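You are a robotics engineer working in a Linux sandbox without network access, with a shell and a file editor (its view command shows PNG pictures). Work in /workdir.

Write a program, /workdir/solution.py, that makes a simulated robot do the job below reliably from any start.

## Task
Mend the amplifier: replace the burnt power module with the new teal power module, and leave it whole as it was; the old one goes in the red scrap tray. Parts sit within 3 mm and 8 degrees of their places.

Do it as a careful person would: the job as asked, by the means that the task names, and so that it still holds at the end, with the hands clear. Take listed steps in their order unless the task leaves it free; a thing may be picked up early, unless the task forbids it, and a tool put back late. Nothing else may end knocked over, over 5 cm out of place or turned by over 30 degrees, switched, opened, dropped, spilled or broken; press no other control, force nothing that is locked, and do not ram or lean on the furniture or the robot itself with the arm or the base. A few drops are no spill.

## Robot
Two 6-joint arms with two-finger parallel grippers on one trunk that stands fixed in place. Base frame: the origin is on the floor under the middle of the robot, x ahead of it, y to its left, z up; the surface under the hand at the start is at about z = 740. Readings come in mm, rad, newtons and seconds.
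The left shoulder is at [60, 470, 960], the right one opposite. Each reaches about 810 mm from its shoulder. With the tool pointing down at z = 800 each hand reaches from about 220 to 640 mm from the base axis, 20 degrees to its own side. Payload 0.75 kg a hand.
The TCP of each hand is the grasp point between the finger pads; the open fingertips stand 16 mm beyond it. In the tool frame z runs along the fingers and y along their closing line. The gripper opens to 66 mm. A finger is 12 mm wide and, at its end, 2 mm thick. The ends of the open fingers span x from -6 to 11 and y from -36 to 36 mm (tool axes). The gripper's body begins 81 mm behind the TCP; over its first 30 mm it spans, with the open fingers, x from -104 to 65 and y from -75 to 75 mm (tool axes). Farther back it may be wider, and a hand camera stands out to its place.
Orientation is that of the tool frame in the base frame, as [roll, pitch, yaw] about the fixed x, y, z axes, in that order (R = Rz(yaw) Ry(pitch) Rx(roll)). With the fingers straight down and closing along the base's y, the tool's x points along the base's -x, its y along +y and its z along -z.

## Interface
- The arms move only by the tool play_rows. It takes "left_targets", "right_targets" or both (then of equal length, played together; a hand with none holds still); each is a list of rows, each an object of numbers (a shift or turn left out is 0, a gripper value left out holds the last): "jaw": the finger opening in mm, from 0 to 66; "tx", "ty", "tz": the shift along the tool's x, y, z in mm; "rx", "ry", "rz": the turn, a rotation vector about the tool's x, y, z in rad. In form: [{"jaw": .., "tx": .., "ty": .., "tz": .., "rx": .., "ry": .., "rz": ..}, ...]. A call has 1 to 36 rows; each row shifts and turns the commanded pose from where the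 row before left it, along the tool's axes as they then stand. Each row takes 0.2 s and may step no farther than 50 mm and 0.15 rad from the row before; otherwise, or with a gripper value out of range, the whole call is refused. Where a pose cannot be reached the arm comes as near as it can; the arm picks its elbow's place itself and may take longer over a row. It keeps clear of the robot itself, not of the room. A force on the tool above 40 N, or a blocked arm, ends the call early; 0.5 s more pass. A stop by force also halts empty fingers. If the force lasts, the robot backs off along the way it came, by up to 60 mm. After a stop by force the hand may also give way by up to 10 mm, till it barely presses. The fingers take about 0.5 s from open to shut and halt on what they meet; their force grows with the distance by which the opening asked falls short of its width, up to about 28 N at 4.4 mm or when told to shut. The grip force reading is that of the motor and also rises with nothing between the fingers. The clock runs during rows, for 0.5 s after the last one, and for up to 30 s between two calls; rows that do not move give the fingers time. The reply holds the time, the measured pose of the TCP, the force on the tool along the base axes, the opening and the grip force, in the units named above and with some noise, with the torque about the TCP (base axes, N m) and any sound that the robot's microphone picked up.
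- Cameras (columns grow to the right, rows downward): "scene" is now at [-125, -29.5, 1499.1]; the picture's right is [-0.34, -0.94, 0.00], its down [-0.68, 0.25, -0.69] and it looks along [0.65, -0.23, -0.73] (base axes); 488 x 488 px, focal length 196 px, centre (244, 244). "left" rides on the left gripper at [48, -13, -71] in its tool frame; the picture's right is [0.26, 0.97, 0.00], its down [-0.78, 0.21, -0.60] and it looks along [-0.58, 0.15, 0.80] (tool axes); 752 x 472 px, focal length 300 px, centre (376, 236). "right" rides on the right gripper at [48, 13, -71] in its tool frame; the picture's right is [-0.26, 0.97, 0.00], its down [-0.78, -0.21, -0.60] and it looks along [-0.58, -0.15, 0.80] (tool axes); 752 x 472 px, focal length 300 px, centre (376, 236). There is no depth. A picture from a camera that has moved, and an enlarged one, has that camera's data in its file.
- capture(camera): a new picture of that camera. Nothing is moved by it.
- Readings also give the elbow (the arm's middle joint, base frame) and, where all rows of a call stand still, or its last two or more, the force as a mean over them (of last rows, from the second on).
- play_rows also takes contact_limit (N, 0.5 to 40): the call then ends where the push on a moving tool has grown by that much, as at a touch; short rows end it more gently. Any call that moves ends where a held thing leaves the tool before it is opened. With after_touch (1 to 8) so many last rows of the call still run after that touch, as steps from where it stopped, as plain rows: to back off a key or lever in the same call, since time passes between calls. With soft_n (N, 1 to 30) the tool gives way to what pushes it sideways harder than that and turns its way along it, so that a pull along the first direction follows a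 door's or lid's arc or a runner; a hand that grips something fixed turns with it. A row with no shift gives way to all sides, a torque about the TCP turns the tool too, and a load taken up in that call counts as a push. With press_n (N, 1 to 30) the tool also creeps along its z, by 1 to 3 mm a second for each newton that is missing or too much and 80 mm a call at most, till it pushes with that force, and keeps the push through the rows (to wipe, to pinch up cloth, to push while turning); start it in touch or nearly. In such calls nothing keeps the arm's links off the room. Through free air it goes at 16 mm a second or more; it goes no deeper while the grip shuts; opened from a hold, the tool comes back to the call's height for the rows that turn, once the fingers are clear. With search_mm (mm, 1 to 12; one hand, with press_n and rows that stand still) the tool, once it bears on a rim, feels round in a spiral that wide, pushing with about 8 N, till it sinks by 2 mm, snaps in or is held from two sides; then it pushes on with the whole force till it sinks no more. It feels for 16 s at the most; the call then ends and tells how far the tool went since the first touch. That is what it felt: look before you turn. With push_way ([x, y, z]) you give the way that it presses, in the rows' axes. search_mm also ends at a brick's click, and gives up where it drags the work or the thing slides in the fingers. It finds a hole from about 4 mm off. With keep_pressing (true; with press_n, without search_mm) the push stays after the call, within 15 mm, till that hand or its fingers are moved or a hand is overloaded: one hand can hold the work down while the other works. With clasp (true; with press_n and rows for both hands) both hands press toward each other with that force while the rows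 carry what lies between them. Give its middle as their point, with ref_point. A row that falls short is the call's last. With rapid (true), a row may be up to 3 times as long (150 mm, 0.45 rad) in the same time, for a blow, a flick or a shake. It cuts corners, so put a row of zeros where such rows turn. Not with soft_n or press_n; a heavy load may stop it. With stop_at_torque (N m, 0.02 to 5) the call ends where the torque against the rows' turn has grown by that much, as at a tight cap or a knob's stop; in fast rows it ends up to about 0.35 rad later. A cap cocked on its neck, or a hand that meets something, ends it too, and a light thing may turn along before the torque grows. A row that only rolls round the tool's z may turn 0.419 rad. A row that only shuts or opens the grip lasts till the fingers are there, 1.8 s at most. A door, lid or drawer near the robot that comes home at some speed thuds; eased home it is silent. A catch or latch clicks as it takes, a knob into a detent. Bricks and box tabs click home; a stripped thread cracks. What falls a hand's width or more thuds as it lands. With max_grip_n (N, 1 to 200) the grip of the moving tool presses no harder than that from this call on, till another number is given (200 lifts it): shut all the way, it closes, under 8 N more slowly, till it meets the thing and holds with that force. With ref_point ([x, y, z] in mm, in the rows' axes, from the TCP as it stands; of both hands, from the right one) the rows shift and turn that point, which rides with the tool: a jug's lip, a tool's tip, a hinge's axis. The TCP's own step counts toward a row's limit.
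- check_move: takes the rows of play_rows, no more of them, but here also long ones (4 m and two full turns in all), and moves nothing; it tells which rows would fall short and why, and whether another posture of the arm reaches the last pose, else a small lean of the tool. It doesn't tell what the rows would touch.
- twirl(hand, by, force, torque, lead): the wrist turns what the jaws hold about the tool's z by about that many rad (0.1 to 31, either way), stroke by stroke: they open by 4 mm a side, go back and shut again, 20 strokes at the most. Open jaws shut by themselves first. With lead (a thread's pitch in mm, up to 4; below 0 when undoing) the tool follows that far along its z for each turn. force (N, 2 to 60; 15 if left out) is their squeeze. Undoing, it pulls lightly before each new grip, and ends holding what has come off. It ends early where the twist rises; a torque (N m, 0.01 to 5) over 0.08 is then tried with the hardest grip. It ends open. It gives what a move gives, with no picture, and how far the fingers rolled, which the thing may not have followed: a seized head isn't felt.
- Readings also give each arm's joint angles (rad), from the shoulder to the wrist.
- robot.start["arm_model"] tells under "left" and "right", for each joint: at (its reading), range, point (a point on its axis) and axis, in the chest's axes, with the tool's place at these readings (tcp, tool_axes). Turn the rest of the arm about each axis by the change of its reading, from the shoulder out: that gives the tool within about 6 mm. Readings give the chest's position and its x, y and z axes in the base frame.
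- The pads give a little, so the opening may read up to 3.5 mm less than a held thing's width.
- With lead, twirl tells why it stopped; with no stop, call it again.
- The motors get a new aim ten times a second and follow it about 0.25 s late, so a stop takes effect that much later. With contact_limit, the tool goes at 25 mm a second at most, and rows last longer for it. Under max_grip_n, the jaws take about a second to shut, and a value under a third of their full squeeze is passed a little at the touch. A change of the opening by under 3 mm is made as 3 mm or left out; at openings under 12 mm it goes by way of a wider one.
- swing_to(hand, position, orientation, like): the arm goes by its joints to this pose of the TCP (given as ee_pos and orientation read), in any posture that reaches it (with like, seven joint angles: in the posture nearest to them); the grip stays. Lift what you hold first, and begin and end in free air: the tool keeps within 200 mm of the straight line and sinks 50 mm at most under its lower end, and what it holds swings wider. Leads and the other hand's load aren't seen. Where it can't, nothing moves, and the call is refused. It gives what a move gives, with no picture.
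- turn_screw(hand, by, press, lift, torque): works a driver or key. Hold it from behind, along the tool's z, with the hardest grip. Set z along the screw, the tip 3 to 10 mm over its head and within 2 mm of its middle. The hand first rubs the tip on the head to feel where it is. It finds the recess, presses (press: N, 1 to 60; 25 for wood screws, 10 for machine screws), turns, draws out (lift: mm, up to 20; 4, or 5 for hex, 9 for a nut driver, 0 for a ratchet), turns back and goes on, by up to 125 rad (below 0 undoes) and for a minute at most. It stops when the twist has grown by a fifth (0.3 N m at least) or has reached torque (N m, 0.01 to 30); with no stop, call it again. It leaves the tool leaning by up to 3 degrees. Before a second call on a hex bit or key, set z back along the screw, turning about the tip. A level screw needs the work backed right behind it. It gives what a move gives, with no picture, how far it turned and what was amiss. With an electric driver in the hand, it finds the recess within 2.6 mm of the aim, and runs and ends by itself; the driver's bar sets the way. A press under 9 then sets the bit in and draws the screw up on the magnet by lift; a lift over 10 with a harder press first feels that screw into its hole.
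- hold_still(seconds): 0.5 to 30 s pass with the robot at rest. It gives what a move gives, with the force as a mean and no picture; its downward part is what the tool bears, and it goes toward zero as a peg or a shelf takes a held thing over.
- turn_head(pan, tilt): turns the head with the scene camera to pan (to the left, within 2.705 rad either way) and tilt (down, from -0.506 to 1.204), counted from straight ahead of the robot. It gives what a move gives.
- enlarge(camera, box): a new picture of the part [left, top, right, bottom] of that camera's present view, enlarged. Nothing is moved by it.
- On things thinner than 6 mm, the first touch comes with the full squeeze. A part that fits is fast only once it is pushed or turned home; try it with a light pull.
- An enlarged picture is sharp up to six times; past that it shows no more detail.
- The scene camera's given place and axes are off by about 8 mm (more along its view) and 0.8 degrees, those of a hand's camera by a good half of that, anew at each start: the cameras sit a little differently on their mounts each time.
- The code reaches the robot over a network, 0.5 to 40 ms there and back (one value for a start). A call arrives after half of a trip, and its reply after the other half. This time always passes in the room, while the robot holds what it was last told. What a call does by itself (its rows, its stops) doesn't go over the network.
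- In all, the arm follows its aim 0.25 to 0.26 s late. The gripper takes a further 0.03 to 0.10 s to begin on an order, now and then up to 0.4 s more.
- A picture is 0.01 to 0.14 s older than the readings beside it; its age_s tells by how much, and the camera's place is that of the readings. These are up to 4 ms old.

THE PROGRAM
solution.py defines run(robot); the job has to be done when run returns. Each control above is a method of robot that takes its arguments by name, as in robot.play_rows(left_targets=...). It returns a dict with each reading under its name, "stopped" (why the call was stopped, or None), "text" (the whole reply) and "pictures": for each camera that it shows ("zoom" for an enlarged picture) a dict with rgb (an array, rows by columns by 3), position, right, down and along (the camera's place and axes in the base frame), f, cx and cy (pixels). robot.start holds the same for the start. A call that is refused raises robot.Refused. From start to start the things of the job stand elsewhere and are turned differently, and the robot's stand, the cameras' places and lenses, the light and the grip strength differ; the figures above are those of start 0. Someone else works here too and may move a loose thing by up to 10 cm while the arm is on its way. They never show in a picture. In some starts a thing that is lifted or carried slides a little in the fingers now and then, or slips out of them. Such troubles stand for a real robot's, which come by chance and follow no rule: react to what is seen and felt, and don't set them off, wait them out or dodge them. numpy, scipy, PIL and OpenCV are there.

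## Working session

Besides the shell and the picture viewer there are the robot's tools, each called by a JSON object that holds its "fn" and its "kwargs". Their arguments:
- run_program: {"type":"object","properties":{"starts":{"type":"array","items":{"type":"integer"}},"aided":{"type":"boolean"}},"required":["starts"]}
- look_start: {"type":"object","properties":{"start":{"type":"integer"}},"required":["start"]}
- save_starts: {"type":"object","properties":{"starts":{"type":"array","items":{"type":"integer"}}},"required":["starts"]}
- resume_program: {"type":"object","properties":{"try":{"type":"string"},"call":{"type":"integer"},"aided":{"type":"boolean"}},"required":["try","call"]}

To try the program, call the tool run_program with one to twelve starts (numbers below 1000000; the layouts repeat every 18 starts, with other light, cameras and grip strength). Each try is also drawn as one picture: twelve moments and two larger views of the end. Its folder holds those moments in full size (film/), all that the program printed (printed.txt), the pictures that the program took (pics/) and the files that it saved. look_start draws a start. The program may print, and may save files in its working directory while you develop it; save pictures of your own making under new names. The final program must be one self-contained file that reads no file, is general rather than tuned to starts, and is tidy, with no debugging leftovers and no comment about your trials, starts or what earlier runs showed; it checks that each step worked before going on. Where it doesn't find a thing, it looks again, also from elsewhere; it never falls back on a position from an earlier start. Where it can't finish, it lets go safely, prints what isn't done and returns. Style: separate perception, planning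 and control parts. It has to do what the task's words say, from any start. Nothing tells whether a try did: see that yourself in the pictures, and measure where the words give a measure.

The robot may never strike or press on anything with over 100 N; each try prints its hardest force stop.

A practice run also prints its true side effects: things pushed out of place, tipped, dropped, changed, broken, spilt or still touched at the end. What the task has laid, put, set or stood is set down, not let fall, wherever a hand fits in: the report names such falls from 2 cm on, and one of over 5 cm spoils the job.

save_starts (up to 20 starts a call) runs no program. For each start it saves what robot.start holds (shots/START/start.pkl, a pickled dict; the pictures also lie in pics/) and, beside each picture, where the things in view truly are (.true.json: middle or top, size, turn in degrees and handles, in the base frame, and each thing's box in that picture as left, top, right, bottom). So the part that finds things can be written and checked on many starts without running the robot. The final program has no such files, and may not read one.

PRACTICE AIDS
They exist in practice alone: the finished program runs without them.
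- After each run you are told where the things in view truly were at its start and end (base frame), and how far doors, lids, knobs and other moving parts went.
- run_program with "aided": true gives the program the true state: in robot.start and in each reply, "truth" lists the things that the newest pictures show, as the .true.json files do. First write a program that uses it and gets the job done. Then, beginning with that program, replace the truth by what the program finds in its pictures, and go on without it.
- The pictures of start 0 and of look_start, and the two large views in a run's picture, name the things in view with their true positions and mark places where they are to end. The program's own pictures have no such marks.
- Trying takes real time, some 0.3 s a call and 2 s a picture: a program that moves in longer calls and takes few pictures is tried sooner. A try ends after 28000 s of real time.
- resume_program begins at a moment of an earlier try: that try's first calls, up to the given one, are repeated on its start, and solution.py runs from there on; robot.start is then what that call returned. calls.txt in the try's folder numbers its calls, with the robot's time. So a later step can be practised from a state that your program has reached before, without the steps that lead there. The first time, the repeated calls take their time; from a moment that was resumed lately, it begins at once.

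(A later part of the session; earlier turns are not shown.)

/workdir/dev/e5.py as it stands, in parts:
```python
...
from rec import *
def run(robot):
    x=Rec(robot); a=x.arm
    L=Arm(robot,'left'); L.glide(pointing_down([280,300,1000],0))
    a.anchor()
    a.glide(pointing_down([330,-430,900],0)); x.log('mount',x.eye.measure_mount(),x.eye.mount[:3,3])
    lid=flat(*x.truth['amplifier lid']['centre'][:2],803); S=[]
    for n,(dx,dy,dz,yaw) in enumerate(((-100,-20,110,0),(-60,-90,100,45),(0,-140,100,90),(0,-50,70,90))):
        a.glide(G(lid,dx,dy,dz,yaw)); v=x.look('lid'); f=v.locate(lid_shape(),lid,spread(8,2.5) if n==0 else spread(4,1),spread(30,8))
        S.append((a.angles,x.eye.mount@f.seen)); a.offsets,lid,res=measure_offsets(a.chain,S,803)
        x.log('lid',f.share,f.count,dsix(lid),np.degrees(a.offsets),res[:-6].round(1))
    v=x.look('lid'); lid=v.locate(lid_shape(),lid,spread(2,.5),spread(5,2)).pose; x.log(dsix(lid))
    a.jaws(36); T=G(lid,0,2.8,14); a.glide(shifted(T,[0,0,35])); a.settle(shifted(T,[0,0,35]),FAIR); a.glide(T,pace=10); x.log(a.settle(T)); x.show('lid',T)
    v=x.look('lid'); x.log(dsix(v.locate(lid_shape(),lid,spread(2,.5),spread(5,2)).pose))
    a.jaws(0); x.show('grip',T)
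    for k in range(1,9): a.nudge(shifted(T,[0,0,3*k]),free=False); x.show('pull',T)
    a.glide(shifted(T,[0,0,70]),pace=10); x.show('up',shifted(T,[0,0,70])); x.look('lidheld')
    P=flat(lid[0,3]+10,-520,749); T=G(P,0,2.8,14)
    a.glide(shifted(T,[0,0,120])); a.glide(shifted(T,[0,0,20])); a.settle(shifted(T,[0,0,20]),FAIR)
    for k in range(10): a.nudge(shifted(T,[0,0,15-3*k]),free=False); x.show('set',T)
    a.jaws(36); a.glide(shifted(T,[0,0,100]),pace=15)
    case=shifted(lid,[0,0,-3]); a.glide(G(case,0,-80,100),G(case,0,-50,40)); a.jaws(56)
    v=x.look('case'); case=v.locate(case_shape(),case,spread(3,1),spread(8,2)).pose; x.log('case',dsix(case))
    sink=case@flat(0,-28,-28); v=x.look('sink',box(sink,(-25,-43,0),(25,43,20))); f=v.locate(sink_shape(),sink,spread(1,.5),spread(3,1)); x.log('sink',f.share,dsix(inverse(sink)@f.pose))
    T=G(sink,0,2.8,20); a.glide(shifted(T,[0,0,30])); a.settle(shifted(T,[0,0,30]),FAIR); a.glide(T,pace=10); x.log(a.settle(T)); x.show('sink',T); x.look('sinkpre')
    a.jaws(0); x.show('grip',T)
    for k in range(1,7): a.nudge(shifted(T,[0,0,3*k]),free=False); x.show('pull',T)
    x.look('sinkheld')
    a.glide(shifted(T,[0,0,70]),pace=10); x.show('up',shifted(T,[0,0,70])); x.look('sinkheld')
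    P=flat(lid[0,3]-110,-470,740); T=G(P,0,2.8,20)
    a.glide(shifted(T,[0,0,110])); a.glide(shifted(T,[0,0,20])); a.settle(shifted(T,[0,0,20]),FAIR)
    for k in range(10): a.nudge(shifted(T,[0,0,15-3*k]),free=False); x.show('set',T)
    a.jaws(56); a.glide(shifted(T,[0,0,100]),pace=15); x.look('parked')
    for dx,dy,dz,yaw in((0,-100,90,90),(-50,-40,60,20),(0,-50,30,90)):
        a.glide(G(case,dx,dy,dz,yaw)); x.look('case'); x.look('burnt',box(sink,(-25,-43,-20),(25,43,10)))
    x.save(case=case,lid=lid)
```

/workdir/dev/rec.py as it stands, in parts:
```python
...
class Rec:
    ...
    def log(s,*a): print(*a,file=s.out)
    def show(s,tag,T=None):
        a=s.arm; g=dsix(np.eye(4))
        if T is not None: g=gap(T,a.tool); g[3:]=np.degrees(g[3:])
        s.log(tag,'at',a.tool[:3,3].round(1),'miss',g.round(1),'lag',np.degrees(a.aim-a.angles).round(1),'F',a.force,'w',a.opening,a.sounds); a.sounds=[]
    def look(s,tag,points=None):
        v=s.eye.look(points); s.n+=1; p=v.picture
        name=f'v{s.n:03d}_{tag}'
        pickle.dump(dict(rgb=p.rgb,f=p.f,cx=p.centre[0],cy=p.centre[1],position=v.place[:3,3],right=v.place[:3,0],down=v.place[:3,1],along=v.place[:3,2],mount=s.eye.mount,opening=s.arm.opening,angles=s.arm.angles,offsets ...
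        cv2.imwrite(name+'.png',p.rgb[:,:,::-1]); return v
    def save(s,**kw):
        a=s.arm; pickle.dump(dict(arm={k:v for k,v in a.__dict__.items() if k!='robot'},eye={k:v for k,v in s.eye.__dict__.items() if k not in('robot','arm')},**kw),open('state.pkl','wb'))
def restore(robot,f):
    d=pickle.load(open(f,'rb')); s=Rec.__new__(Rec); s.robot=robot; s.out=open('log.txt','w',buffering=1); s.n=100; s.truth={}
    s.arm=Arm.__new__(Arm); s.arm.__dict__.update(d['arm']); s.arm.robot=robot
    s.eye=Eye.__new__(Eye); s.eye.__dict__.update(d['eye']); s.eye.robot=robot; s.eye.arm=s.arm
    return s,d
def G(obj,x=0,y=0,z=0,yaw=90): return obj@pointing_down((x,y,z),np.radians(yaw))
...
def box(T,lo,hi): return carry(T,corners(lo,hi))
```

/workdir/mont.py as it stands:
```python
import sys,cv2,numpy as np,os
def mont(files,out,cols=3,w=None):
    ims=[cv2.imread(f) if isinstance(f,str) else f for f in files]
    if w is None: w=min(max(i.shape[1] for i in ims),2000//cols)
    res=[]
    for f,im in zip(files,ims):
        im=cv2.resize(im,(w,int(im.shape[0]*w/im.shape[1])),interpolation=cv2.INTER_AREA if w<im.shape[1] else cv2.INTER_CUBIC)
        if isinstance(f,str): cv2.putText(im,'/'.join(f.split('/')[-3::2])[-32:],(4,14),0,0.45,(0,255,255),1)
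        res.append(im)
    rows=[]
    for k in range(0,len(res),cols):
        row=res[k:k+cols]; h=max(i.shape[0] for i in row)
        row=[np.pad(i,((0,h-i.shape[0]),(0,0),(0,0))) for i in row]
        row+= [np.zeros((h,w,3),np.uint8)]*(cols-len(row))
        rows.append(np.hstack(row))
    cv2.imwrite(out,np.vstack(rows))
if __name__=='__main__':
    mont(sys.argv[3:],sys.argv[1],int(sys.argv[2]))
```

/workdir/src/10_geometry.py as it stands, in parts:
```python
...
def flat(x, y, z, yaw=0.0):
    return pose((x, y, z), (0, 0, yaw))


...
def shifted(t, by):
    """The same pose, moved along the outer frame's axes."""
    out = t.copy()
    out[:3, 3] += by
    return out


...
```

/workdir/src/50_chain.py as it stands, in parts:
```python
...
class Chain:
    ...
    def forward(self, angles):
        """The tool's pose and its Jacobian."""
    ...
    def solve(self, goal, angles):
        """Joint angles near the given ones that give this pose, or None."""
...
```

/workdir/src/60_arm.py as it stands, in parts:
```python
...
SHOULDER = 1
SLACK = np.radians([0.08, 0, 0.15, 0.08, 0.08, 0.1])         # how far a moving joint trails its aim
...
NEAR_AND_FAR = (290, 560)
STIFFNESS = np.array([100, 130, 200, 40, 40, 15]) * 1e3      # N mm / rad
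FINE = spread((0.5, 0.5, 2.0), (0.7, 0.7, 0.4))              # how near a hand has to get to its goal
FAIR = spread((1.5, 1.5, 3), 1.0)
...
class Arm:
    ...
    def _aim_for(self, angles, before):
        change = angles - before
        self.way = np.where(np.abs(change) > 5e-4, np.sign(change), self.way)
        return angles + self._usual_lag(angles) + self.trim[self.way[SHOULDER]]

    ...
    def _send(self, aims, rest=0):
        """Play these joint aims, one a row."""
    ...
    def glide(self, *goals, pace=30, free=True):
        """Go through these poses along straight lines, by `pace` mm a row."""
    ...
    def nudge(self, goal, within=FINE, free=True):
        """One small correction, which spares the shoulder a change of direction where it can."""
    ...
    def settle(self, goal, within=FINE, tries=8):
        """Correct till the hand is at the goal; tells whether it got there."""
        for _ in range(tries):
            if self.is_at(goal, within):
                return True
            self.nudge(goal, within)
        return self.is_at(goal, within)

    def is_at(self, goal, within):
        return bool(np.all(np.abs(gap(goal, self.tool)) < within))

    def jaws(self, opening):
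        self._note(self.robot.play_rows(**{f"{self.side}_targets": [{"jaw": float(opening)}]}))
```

{"fn": "run_program", "kwargs": {"starts": [4], "aided": true}}

```text
start 4: the program crashed; ended at 58 s after 54 calls; force stops 1, the hardest at 42 N; side effects: amp lid is still touched; picture: runs/012_start4/film.png
truly, at the start (base frame, mm): teal power module middle [288.0, -157.0, 750.0], turned 135.0 degrees; amplifier lid middle [405.0, -30.0, 810.0], turned -90.0 degrees; red scrap tray top [475.0, -300.0, 744.0], turned -90.0 degrees; amplifier middle [399.0, -30.0, 770.0], turned -90.0 degrees; module carrier middle [335.0, -245.0, 746.0], turned -90.0 degrees; red scrap tray middle [475.0, -300.0, 753.0], turned -90.0 degrees; leaflet middle [685.0, -87.0, 873.0], turned -94.0 degrees
truly, at the end (base frame, mm): teal power module middle [288.0, -157.0, 750.0], turned 135.0 degrees; heat sink middle [402.0, -61.0, 782.0], turned -90.0 degrees; amplifier lid middle [411.0, -526.0, 756.0], turned -91.0 degrees; red scrap tray top [475.0, -300.0, 744.0], turned -90.0 degrees; red scrap tray middle [475.0, -300.0, 753.0], turned -90.0 degrees; module carrier middle [335.0, -245.0, 746.0], turned -90.0 degrees; amplifier middle [396.0, -33.0, 770.0], turned -90.0 degrees
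Traceback (most recent call last):
  File "solution.py", line 21, in run
    for k in range(10): a.nudge(shifted(T,[0,0,15-3*k]),free=False); x.show('set',T)
                        ~~~~~~~^^^^^^^^^^^^^^^^^^^^^^^^^^^^^^^^^^^^
  File "/workdir/src/60_arm.py", line 124, in nudge
    self._send([self._aim_for(self.angles + change, self.angles)], rest=1)
    ~~~~~~~~~~^^^^^^^^^^^^^^^^^^^^^^^^^^^^^^^^^^^^^^^^^^^^^^^^^^^^^^^^^^^^
  File "/workdir/src/60_arm.py", line 85, in _send
    raise Trouble(self.stopped)
dl.Trouble: stopped in row 2 (right hand): the force on the tool passed its limit at 42 N (the readings are from after the stop); the commanded pose is now the measured one
```

```bash
cd /workdir; sed 's/  */ /g' runs/012_start4/log.txt; ls runs/012_start4 | tr '\n' ' '
```

```text
mount True [ 52.57 15.16 -76.76]
lid 1.0 286 [395.69 -24.88 803. 0. 0. 1.03] [-0. -0.45 -0.15 1.69 1.89 -0. ] [-0. 0. 0. -0. 0.1 -0. ]
lid 0.9914040114613181 349 [395.23 -27.11 803. 0. 0. 0.41] [ 0. -0.66 0.27 1.7 1.71 0.59] [-0.1 0. 0.8 0.2 -0. -0.1 0.1 -0. -0.8 0.1 0.3 0.1]
lid 0.9330027525358872 469 [395.85 -25.47 803. 0. 0. 0.67] [-0. -0.26 -0.33 1.68 2.01 0.33] [-0.1 0. 1.6 0.7 -0.2 -0.2 -0.1 0.2 -0.1 0.5 0.1 0.1 0.2 -0.2 -1.5 -0.1 1.5 0.1]
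lid 0.9954953418896003 454 [395.51 -25.51 803. 0. 0. 0.67] [-0. -0.29 -0.26 1.73 1.98 0.32] [-0.2 0. 1.7 0.6 -0.4 -0.2 -0.1 0.2 -0.1 0.4 -0.1 0.1 0.2 -0.3 -1.5 -0.3 1.3 0.1 0. 0.1 -0.1 0.5 0.6 -0. ]
[395.46 -25.65 802.99 -0.1 -0.13 0.68]
False
lid at [396.3 -21.8 819. ] miss [-0.9 -1. -2. -0.1 0. 0. ] lag [ 0.2 0.2 0.7 -0.3 -0.3 0.1] F [ 9.7 12. 15.7] w 36.0 []
[396.21 -25.94 802.57 0.06 -0. 0.7 ]
grip at [396.1 -21.9 819.1] miss [-0.7 -0.9 -2.1 -0.1 0.3 0. ] lag [ 0.1 0.4 0.3 -0. 0.1 -0.1] F [ 9.2 11.1 16. ] w 10.9 []
pull at [396. -21.9 819.2] miss [-0.6 -0.9 -2.2 -0.1 0.3 0. ] lag [-0.1 0.2 -0. 0.1 0.5 -0.3] F [ 9. 13.2 12.4] w 10.9 []
pull at [395.9 -22. 819.2] miss [-0.5 -0.8 -2.2 -0.1 0.3 0. ] lag [-0.1 0.2 -0.6 0.1 1.3 -0.3] F [ 6.7 10.8 7.2] w 10.9 []
pull at [394.6 -23.7 819.4] miss [ 0.8 0.9 -2.4 0.5 -0.3 0. ] lag [-0. 0. -0.8 -0. 1.1 -0.2] F [-7.2 -9.5 1.3] w 10.9 []
pull at [393.7 -24.3 819.4] miss [ 1.7 1.5 -2.4 0.7 -0.4 -0.1] lag [-0.1 -3.8 -0.1 0. 0.3 -0.2] F [ 15. 20.3 -10.2] w 10.9 []
pull at [393.1 -24.6 826.5] miss [ 2.3 1.8 -9.5 0.7 -0.3 -0.1] lag [-0.1 -3.3 -0.2 0.1 -0. -0.3] F [ 6. 8.3 -6.2] w 10.9 ['pop']
pull at [392.7 -25.9 827.7] miss [ 2.7 3.1 -10.7 0.9 -0.6 -0. ] lag [-0. -3.4 -0.4 -0. -0.1 -0.2] F [ 3.4 3.7 -8.1] w 10.9 []
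pull at [392.6 -26. 829.4] miss [ 2.8 3.2 -12.4 1. -0.6 -0. ] lag [-0.1 -3.5 -0.4 0.1 -0.1 -0.2] F [ 0.1 0.7 -7.6] w 10.9 []
pull at [392.5 -25.9 832. ] miss [ 2.9 3.1 -15. 1. -0.6 -0. ] lag [-0.1 -3.5 -0.4 0.1 0. -0.2] F [ 0.3 1.4 -8.2] w 10.9 []
up at [392.8 -25.1 877.9] miss [ 2.6 2.2 9.1 0.8 -0.4 -0.2] lag [-0.1 -3.2 -1. 0.1 0.5 -0.1] F [ 0. 1.3 -7.7] w 10.9 []
set at [ 405.3 -516.6 778.2] miss [ 0.2 -0.6 -15.2 0.1 -0.1 0.2] lag [-0.2 -0.2 0.1 0.2 -0.3 -0.6] F [ 0.9 -0.1 3.7] w 10.9 []
set at [ 405. -516.6 775. ] miss [ 0.4 -0.6 -12. 0. -0. 0.2] lag [-0.2 -0.2 0. -0. -0.2 -0.4] F [1.8 1.2 3.3] w 10.9 []
set at [ 406.1 -516.7 771.5] miss [-0.7 -0.5 -8.5 0.1 0.2 0.2] lag [-0.3 -0.3 -0.2 0.2 0.1 -0.5] F [ 0.4 -0.4 2.8] w 10.9 []
set at [ 406.5 -517. 769.5] miss [-1.1 -0.2 -6.5 0.1 0.3 0.3] lag [-0.2 -0.1 -0.2 0.2 0.1 -0.5] F [ 1. -0.2 2.9] w 10.9 []
set at [ 406.4 -517. 767.1] miss [-0.9 -0.2 -4.1 0.2 0.3 0.3] lag [-0.2 -0. -0.3 0.2 -0. -0.6] F [-0.7 0.4 6.5] w 10.9 []
set at [ 406.6 -517.1 766.7] miss [-1.1 -0.1 -3.7 0.2 0.4 0.3] lag [-0.2 0.4 -0.3 0.2 -0.3 -0.6] F [-3.7 0. 13.7] w 10.9 []
set at [ 407. -517.2 766.6] miss [-1.5 -0. -3.6 0.2 0.4 0.3] lag [-0.2 0.9 -0.2 0.2 -0.9 -0.6] F [-8. 0.4 22.1] w 10.9 []
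set at [ 407.3 -517.3 766.4] miss [-1.8 0.1 -3.4 0.2 0.7 0.3] lag [-0.2 1.4 -0.3 0.2 -1. -0.6] F [-10.2 1.8 31.1] w 10.9 []
set at [ 407.8 -517.5 766. ] miss [-2.4 0.3 -3. 0.3 0.8 0.4] lag [-0.2 1.8 -0.3 0.3 -1.3 -0.7] F [-12.7 1.9 36.2] w 10.9 []
calls.txt film film.png log.txt pics printed.txt solution.py v001_lid.pkl v001_lid.png v002_lid.pkl v002_lid.png v003_lid.pkl v003_lid.png v004_lid.pkl v004_lid.png v005_lid.pkl v005_lid.png v006_lid.pkl v006_lid.png v007_lidheld.pkl v007_lidheld.png 
```

```bash
cd /workdir; python3 - <<'E'
s=open('/workdir/src/60_arm.py').read()
s=s.replace("STIFFNESS = np.array([100, 130, 200, 40, 40, 15]) * 1e3 ","STIFFNESS = np.array([200, 260, 330, 80, 100, 30]) * 1e3")
s=s.replace('''    def is_at(self''','''    def lean(self, goal, force):
        """Aim at the goal and add a force straight up (down, if below 0) on what stops the hand."""
        tool, jacobian = self.chain.forward(self.angles + self.offsets)
        angles = self.angles + np.linalg.solve(jacobian, gap(goal, tool))
        heading = np.linalg.solve(jacobian, np.r_[EZ * 10 * np.sign(force), 0, 0, 0])
        self._send([self._aim_for(angles, angles - heading) + jacobian[2] * force / STIFFNESS], rest=1)

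    def relax(self):
        """Stop pushing: the shoulder's friction then holds the hand where it is."""
        aims = [self._aim_for(self.angles, self.angles - way * 0.01 * np.eye(6)[SHOULDER]) for way in (-1, 1)]
        self._send([np.mean(aims, 0) - SLACK * self.way])

    def is_at(self''')
open('/workdir/src/60_arm.py','w').write(s)
s=open('/workdir/dev/e5.py').read()
s=s.replace("2.8,14","2.8,20")
s=s.replace("""    for k in range(1,9): a.nudge(shifted(T,[0,0,3*k]),free=False); x.show('pull',T)
""","    pull(x,T)\n").replace("""    for k in range(1,7): a.nudge(shifted(T,[0,0,3*k]),free=False); x.show('pull',T)
""","    pull(x,T)\n").replace("""    for k in range(10): a.nudge(shifted(T,[0,0,15-3*k]),free=False); x.show('set',T)
""","    put(x,T)\n")
s=s.replace("def run(robot):","""def pull(x,T):
    a=x.arm; T=a.tool
    for F in np.arange(1,30,2.):
        a.lean(T,F); x.show(f'pull {F}',T)
        if a.tool[2,3]>T[2,3]+5: break
def put(x,T):
    a=x.arm; a.glide(shifted(T,[0,0,5]),pace=6); x.show('near',T)
    for F in (2,5,8): a.lean(T,-F); x.show(f'set {F}',T)
    a.relax(); x.show('relax',T)
def run(robot):""")
s=s.replace("a.jaws(36); a.glide(shifted(T,[0,0,100])","a.jaws(36); x.show('open',T); a.glide(shifted(T,[0,0,100])")
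s=s.replace("""    x.save(case""","""    burnt=case@flat(0,-28,-28); T=G(burnt,0,2.8,0); a.jaws(50); a.glide(shifted(T,[0,0,40])); a.settle(shifted(T,[0,0,40]),FAIR)
    x.save(case""")
open('/workdir/dev/e5.py','w').write(s)
E
cp dev/e5.py solution.py
```

```text
(no output)
```

{"fn": "run_program", "kwargs": {"starts": [4], "aided": true}}

```text
start 4: the program ran to its end; ended at 92 s after 83 calls; force stops 0; side effects: none; picture: runs/013_start4/film.png
truly, at the start (base frame, mm): teal power module middle [288.0, -157.0, 750.0], turned 135.0 degrees; amplifier lid middle [405.0, -30.0, 810.0], turned -90.0 degrees; red scrap tray top [475.0, -300.0, 744.0], turned -90.0 degrees; amplifier middle [399.0, -30.0, 770.0], turned -90.0 degrees; module carrier middle [335.0, -245.0, 746.0], turned -90.0 degrees; red scrap tray middle [475.0, -300.0, 753.0], turned -90.0 degrees; leaflet middle [685.0, -87.0, 873.0], turned -94.0 degrees
truly, at the end (base frame, mm): teal power module middle [288.0, -157.0, 750.0], turned 135.0 degrees; heat sink middle [289.0, -472.0, 750.0], turned -90.0 degrees; amplifier lid middle [408.0, -524.0, 756.0], turned -91.0 degrees; burnt power module middle [405.0, -57.0, 762.0], turned -90.0 degrees; red scrap tray top [475.0, -300.0, 744.0], turned -90.0 degrees; amplifier middle [399.0, -29.0, 770.0], turned -90.0 degrees; module carrier middle [335.0, -245.0, 746.0], turned -90.0 degrees; red scrap tray middle [475.0, -300.0, 753.0], turned -90.0 degrees; leaflet middle [685.0, -87.0, 873.0], turned -94.0 degrees
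```

```bash
cd /workdir; sed 's/  */ /g' runs/013_start4/log.txt | tail -n +6; tail -1 runs/013_start4/calls.txt; python3 mont.py tmp/m.png 3 runs/013_start4/v0{07,10,11,12,13,14,15,16,17,18,19}*.png
```

```text
[395.88 -25.33 803.05 -0.13 -0.2 0.6 ]
False
lid at [395.2 -21.7 822.3] miss [ 0.6 -0.8 0.7 0.1 -0.2 -0. ] lag [-0.2 -0.2 -1.1 -0. 0.6 -0.1] F [ -8.2 -10.3 1.6] w 36.0 []
[396.02 -25.64 802.71 0.03 -0.02 0.75]
grip at [395.9 -22.7 822.3] miss [-0.1 0.2 0.7 0.3 -0.2 -0.1] lag [-0.1 -0.2 -1. 0.1 0.5 -0. ] F [-3. -4.7 3.2] w 11.9 []
pull 1.0 at [395.7 -22.6 822.5] miss [ 0.2 -0.1 -0.2 0.1 0. -0. ] lag [-0.2 -2.9 -0.8 0.1 0.2 -0.2] F [ 4. 4.6 -9.8] w 11.9 []
pull 3.0 at [395.8 -22.6 824.6] miss [ 0.1 -0.1 -2.3 0.1 -0. -0. ] lag [-0.2 -3. -0.8 0.1 -0.1 -0.2] F [12.4 16. -5. ] w 11.9 ['pop']
pull 5.0 at [395.7 -22.7 825.1] miss [ 0.2 0. -2.8 0.1 -0. -0. ] lag [-0.2 -3.2 -0.9 0.1 -0.1 -0.2] F [-0.6 -0.9 -7.7] w 11.9 []
pull 7.0 at [395.9 -22.6 825.5] miss [ 0. -0.1 -3.2 -0. -0. -0. ] lag [-0.1 -3.4 -1. 0. -0. -0.1] F [-1.7 -0.6 -9.1] w 11.9 []
pull 9.0 at [397.8 -20.3 831.5] miss [-1.8 -2.3 -9.2 -0.6 0.5 -0.1] lag [-0.1 -3.3 -0.6 0.1 -0.1 -0.1] F [ 3.8 6.1 -7. ] w 11.9 []
up at [394.4 -23.9 887.2] miss [ 1.4 1.4 5.8 0.5 -0.4 -0.1] lag [-0.1 -3. -1.5 -0. 0.6 -0. ] F [ 1. 1. -8.2] w 11.9 []
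near at [ 407.1 -516.7 775. ] miss [-1.2 -0.5 -6. 0.1 -0.1 0.1] lag [ 0. -0.3 0.2 0.1 -0.2 -0.1] F [ 1.9 -1.4 3.9] w 11.9 []
set 2 at [ 406. -516.5 769.8] miss [-0.1 -0.7 -0.8 0.1 0. 0. ] lag [-0.1 -0. 0.1 0.3 -0.1 -0.3] F [ 1.5 -0.4 10.7] w 11.9 []
set 5 at [ 406.1 -516.7 769.6] miss [-0.2 -0.5 -0.6 0.1 0.2 0. ] lag [-0.1 0.2 0.1 0.3 0.1 -0.3] F [-3.7 1.1 14.9] w 11.9 []
set 8 at [ 406.1 -516.7 769.6] miss [-0.2 -0.5 -0.6 0.1 0.2 0. ] lag [-0.1 0.4 0.2 0.3 0.1 -0.3] F [-0.2 -0.1 17.8] w 11.9 []
relax at [ 406. -516.6 769.8] miss [-0.1 -0.6 -0.8 0.1 0.2 0. ] lag [-0. -1.1 -0.1 -0. -0. -0. ] F [0.7 0.3 4.8] w 11.9 []
open at [ 406.1 -516.6 769.9] miss [-0.2 -0.6 -0.9 0.1 0.2 0. ] lag [-0. -1.1 -0.1 -0. -0. -0. ] F [-0.9 -0.5 0.3] w 35.6 []
case [395.92 -26.06 801.22 -0.06 -0.12 0.42]
sink 0.9955927839601674 [-0. 0.15 0.06 0.27 -0.08 0.06]
True
sink at [395.9 -51.7 791.3] miss [ 0.3 0.5 2. 0.4 0. -0.1] lag [ 0.1 -0.4 -0.8 0.2 0.3 -0. ] F [ -9.7 -12.5 2.2] w 55.8 []
grip at [396.1 -51.6 791.2] miss [ 0.1 0.4 2. 0.4 0. -0.1] lag [ 0.1 -0.4 -0.7 0.2 0.3 -0. ] F [-0.4 0.9 4.8] w 39.3 []
pull 1.0 at [396.6 -50.8 795.8] miss [-0.5 -0.9 -4.6 0.1 -0. -0. ] lag [ 0.1 -3. -0.2 0.1 -0.5 -0. ] F [ 7.6 9.1 -4.5] w 39.3 ['pop']
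pull 3.0 at [396.8 -50.5 796. ] miss [-0.7 -1.2 -4.8 -0. 0.1 -0. ] lag [ 0.1 -3.2 -0.4 0.1 -0.3 -0. ] F [ 5.5 5.5 -6.4] w 39.3 []
pull 5.0 at [396.9 -50. 797.1] miss [-0.8 -1.7 -5.9 -0.1 0.1 -0.1] lag [ 0.1 -3.4 -0.4 0. -0.4 0.1] F [ 7.4 10.3 -7. ] w 39.3 []
up at [394.8 -50.7 864.6] miss [ 1.3 -0.6 -1.4 0.2 0. 0. ] lag [-0.1 -3. -0.7 0.3 0. -0.2] F [ 0.9 -0.1 -7.3] w 39.3 []
near at [ 285.9 -466.5 763.8] miss [-0. -0.7 -3.8 0.1 -0.1 0.1] lag [ 0.2 -0.1 -0.3 -0. 0.3 0. ] F [ 1.2 -1.3 5.2] w 39.3 []
set 2 at [ 285.7 -466.5 760.1] miss [ 0.2 -0.7 -0.1 0.1 0.1 0.1] lag [-0.1 0.2 -0.4 0.3 0.4 -0.5] F [ 2.5 -0.3 6.2] w 39.3 []
set 5 at [ 285.7 -466.5 760. ] miss [ 0.2 -0.7 -0. 0.1 0.1 0.1] lag [-0.1 0.3 -0.3 0.3 0.4 -0.5] F [-0.9 -0.5 8.5] w 39.3 []
set 8 at [ 285.6 -466.6 759.9] miss [ 0.3 -0.6 0.1 0.1 0.1 -0.2] lag [-0. 0.5 -0.3 0.3 0.4 -0.3] F [-2. -0.7 12. ] w 39.3 []
relax at [ 285.7 -466.8 760. ] miss [ 0.2 -0.4 -0. 0.2 0.1 -0.3] lag [ 0.1 -0.7 -0.4 0.3 0.3 -0.1] F [-2. 1.1 2.5] w 39.3 []
83 92.2 s play_rows
```

View /workdir/tmp/m.png

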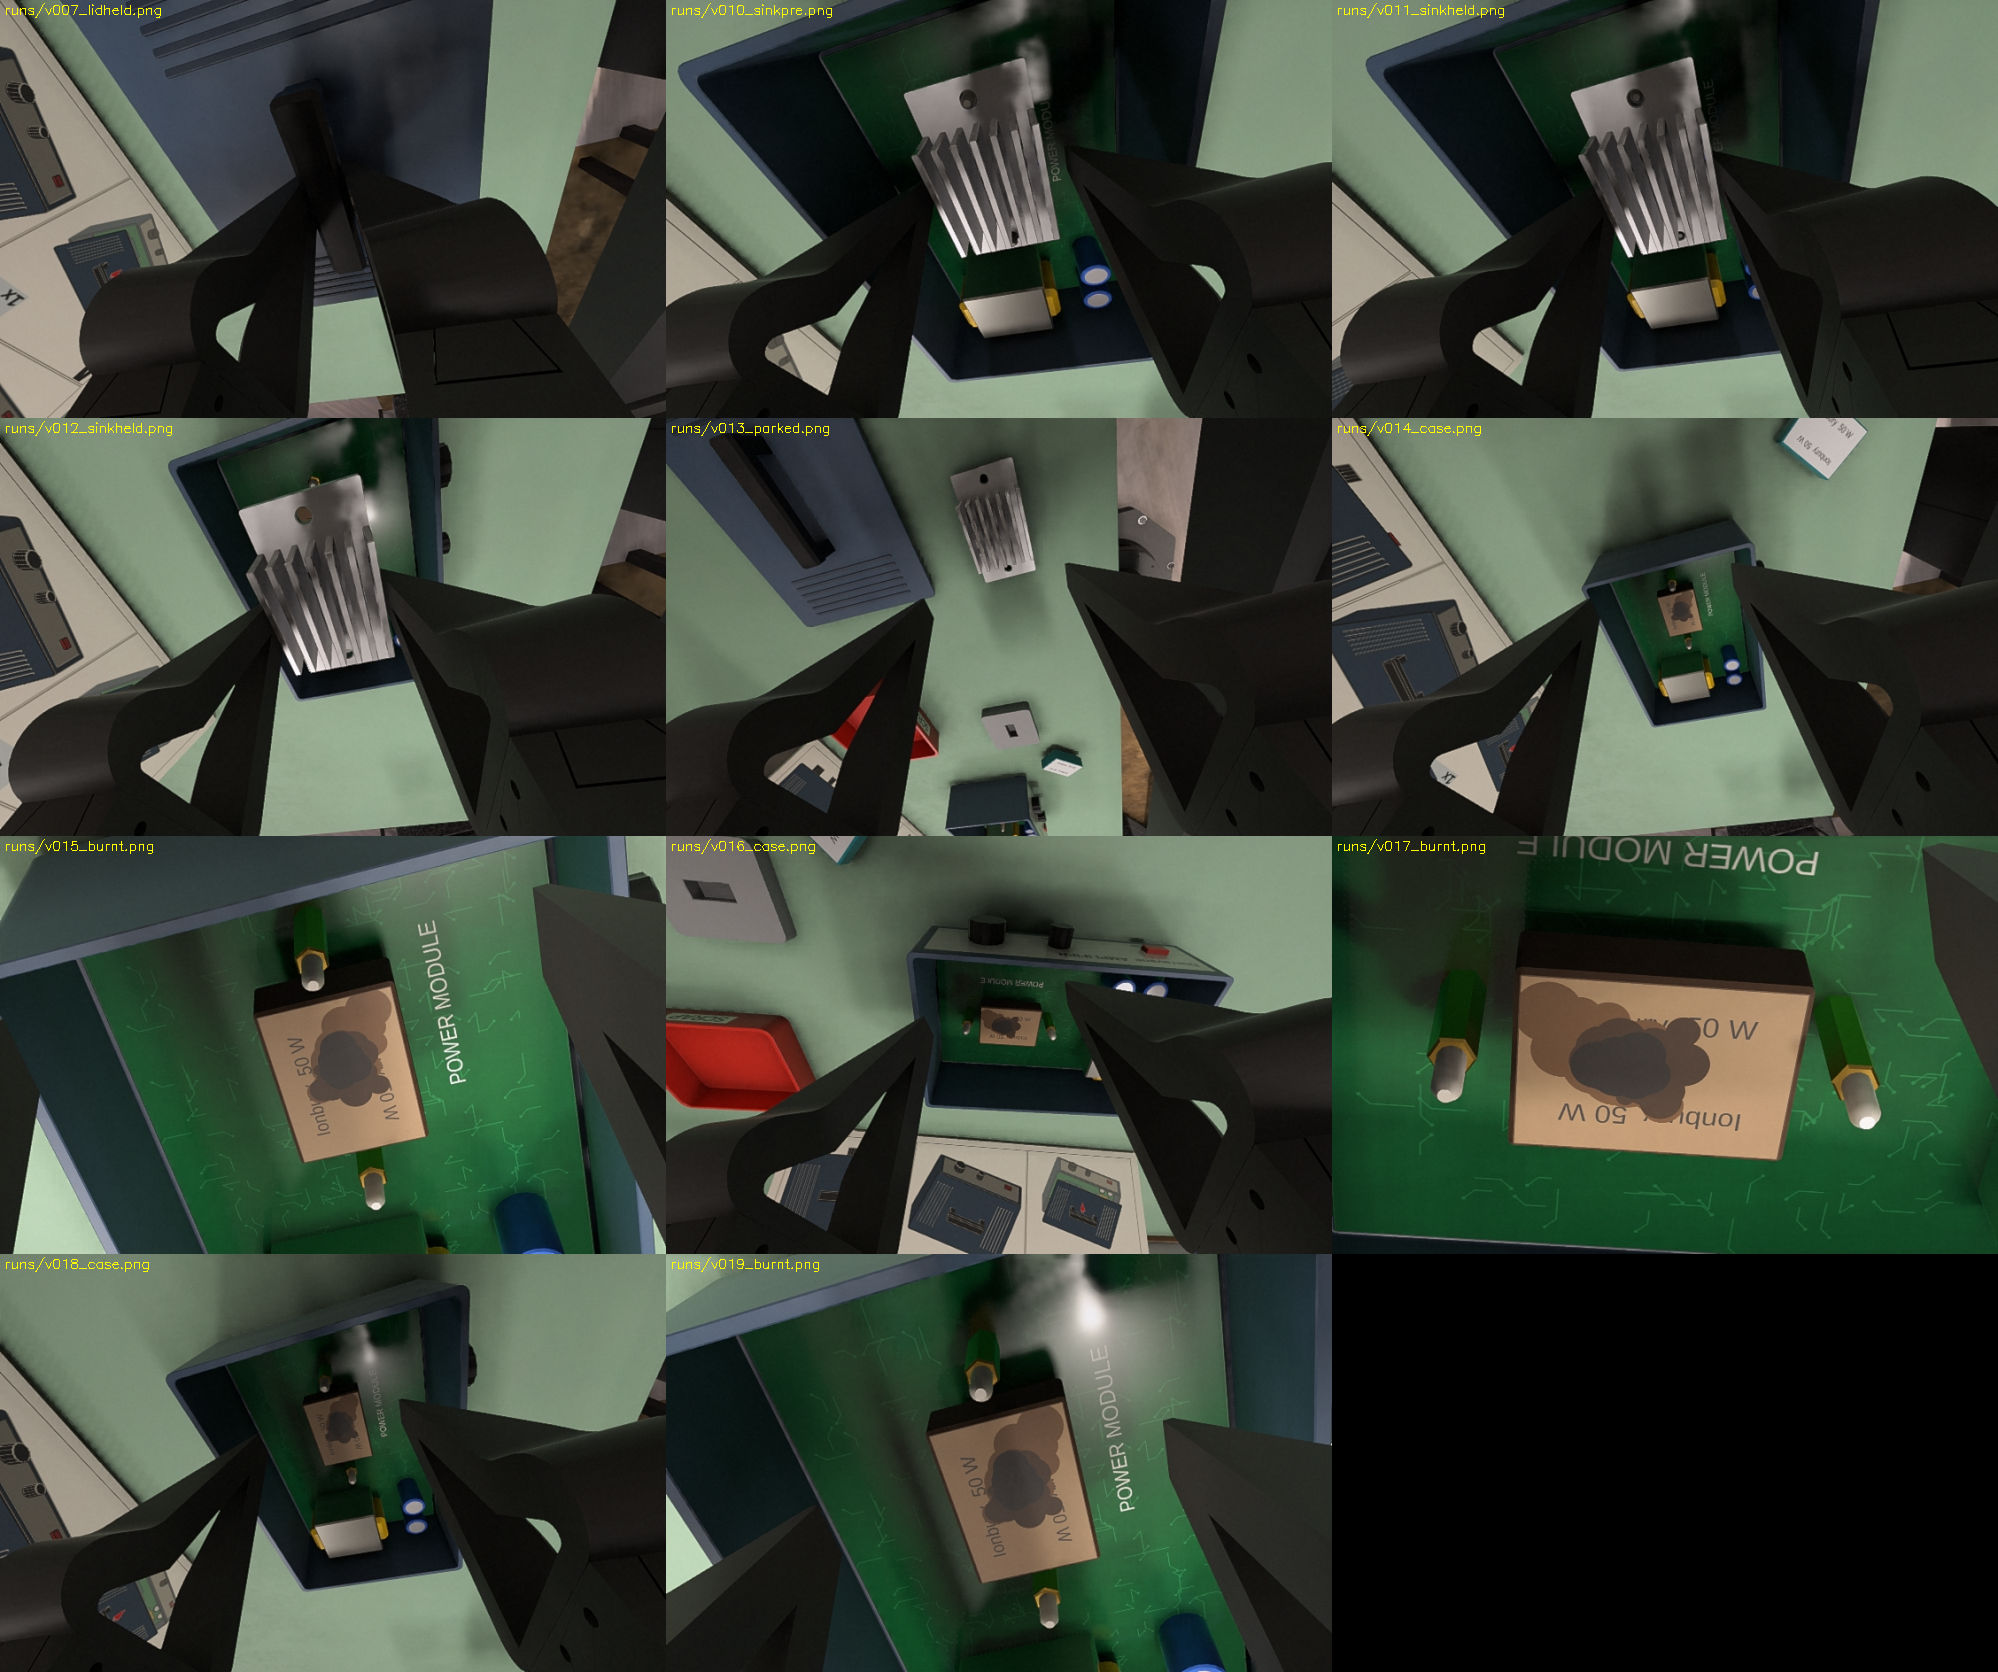

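```bash
cd /workdir; cat >> dev/rec.py <<'E'
def pull(x):
    a=x.arm; T=a.tool
    for F in np.arange(1,30,2.):
        a.lean(T,F); x.show(f'pull {F}',T)
        if a.tool[2,3]>T[2,3]+6: break
def put(x,T):
    a=x.arm; a.glide(shifted(T,[0,0,5]),pace=6); x.show('near',T)
    for F in (2,5): a.lean(T,-F); x.show(f'set {F}',T)
    a.relax()
E
cat > dev/e6.py <<'E'
import sys; sys.path.insert(0,'/workdir/dev')
from rec import *
def run(robot):
    x,d=restore(robot,'/workdir/runs/013_start4/state.pkl'); a=x.arm; case=d['case']
    burnt=case@flat(0,-28,-28); T=G(burnt,0,2.8,3)
    a.glide(T,pace=10); x.log(a.settle(T)); x.show('pre',T); x.look('burntpre')
    a.jaws(0); x.show('grip',T); pull(x); x.look('burntheld')
    a.glide(shifted(T,[0,0,70]),pace=10); x.look('burntheld')
    tray=flat(475-8,-300+4,744)
    a.glide(G(tray,0,-40,130)); x.look('tray'); a.glide(G(tray,0,0,70)); x.look('tray')
    put(x,G(tray,0,0,23)); a.jaws(45); a.glide(G(tray,0,0,60),G(tray,0,-40,130),pace=15); a.jaws(66); x.look('tray')
    for dx,dy,dz,yaw in((0,-100,90,90),(-50,-40,60,20),(0,-50,30,90)):
        a.glide(G(case,dx,dy,dz,yaw)); x.look('case'); x.look('socket',box(burnt,(-25,-43,-20),(25,43,10)))
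    mod=flat(288-6,-157+3,760,np.radians(45))
    a.glide(G(case,0,-50,90))
    for dx,dy,dz,yaw in((0,-40,90,90),(0,-130,60,90),(-20,-20,60,0),(0,-20,50,90)):
        a.glide(G(mod,dx,dy,dz,yaw-45 if yaw==0 else yaw-0)if False else G(flat(*mod[:3,3]),dx,dy,dz,yaw)); x.look('new'); x.look('new',box(mod,(-35,-35,-20),(35,35,0)))
    x.save(case=case)
E
cp dev/e6.py solution.py
```

```text
(no output)
```

{"fn": "resume_program", "kwargs": {"try": "013_start4", "call": 83, "aided": true}}

```text
start 4: the program ran to its end; ended at 142 s after 51 calls; force stops 0; side effects: none; picture: runs/014_start4/film.png
truly, at the start (base frame, mm): teal power module middle [288.0, -157.0, 750.0], turned 135.0 degrees; amplifier lid middle [405.0, -30.0, 810.0], turned -90.0 degrees; red scrap tray top [475.0, -300.0, 744.0], turned -90.0 degrees; amplifier middle [399.0, -30.0, 770.0], turned -90.0 degrees; module carrier middle [335.0, -245.0, 746.0], turned -90.0 degrees; red scrap tray middle [475.0, -300.0, 753.0], turned -90.0 degrees; leaflet middle [685.0, -87.0, 873.0], turned -94.0 degrees
truly, at the end (base frame, mm): teal power module middle [288.0, -157.0, 750.0], turned 135.0 degrees; heat sink middle [289.0, -472.0, 750.0], turned -90.0 degrees; amplifier lid middle [408.0, -524.0, 756.0], turned -91.0 degrees; red scrap tray top [475.0, -300.0, 744.0], turned -90.0 degrees; module carrier middle [335.0, -245.0, 746.0], turned -90.0 degrees; amplifier middle [397.0, -37.0, 770.0], turned -90.0 degrees; red scrap tray middle [475.0, -300.0, 753.0], turned -90.0 degrees; leaflet middle [685.0, -87.0, 873.0], turned -94.0 degrees
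```

```bash
cd /workdir; sed 's/  */ /g' runs/014_start4/log.txt; python3 mont.py tmp/m.png 3 runs/014_start4/v1{01,02,03,04,05,06,08,10,11,12,14,16,18,19,20}*.png
```

```text
True
pre at [395.9 -51.3 775.3] miss [ 0.3 0. 1. 0.2 -0.1 0.1] lag [-0.1 -0. -1.8 0.3 1.1 -0.2] F [ -9.6 -11.9 2.3] w 50.2 []
grip at [396.2 -51.5 775.4] miss [-0. 0.2 0.9 0.2 -0.6 0.1] lag [ 0.1 -0.3 -1.4 -0.1 0.5 0. ] F [ -9.1 -12.2 1.3] w 30.7 []
pull 1.0 at [395. -51.7 775.8] miss [ 1.1 0.2 -0.4 0.2 -0.2 0. ] lag [-0.2 -2.8 -1.7 0.2 0.6 -0.3] F [ 4.8 4.9 -10.4] w 30.7 []
pull 3.0 at [395. -51.7 776.2] miss [ 1.1 0.2 -0.8 0.2 -0.2 0. ] lag [-0.2 -3. -1.7 0.2 0.5 -0.3] F [ -1. 1.1 -11.3] w 30.7 []
pull 5.0 at [395. -51.6 776.7] miss [ 1.1 0.1 -1.3 0.1 -0.3 0. ] lag [-0.1 -3.2 -1.8 0.1 0.5 -0.1] F [ -0.3 0.1 -12.6] w 30.7 []
pull 7.0 at [395.6 -51.3 778.2] miss [ 0.5 -0.2 -2.8 0.1 -0.2 0. ] lag [-0.1 -3.4 -1.8 0.2 0.3 -0.2] F [ -0.3 0. -11.7] w 30.7 []
pull 9.0 at [396. -50.9 778.8] miss [ 0.1 -0.6 -3.4 -0. -0.2 0. ] lag [-0.1 -3.6 -1.7 0.1 0.3 -0.1] F [ 1. 1.7 -12.3] w 30.7 []
pull 11.0 at [397.3 -49.5 781.8] miss [-1.1 -2. -6.4 -0.1 -0. 0. ] lag [-0.1 -3.8 -1.3 0.2 -0.1 -0.2] F [ 1. 1.2 -11. ] w 30.7 []
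near at [ 470. -293.7 774.6] miss [-3. -2.3 -7.6 -0. 0.5 -0.3] lag [ 0.1 -0.1 -0.3 0.2 0. -0.2] F [2.8 0.8 3.6] w 30.7 ['pop']
set 2 at [ 467.4 -295. 768.6] miss [-0.4 -1. -1.6 -0. 0.1 -0.3] lag [ 0. 0.3 -0.2 0.2 -0.1 -0. ] F [-3. -0.7 7.8] w 30.7 []
set 5 at [ 467.6 -295. 768.4] miss [-0.6 -1. -1.4 -0. 0.2 -0.3] lag [ 0. 0.5 -0.1 0.3 0. -0. ] F [ 2.5 1.6 13.2] w 30.7 []
```

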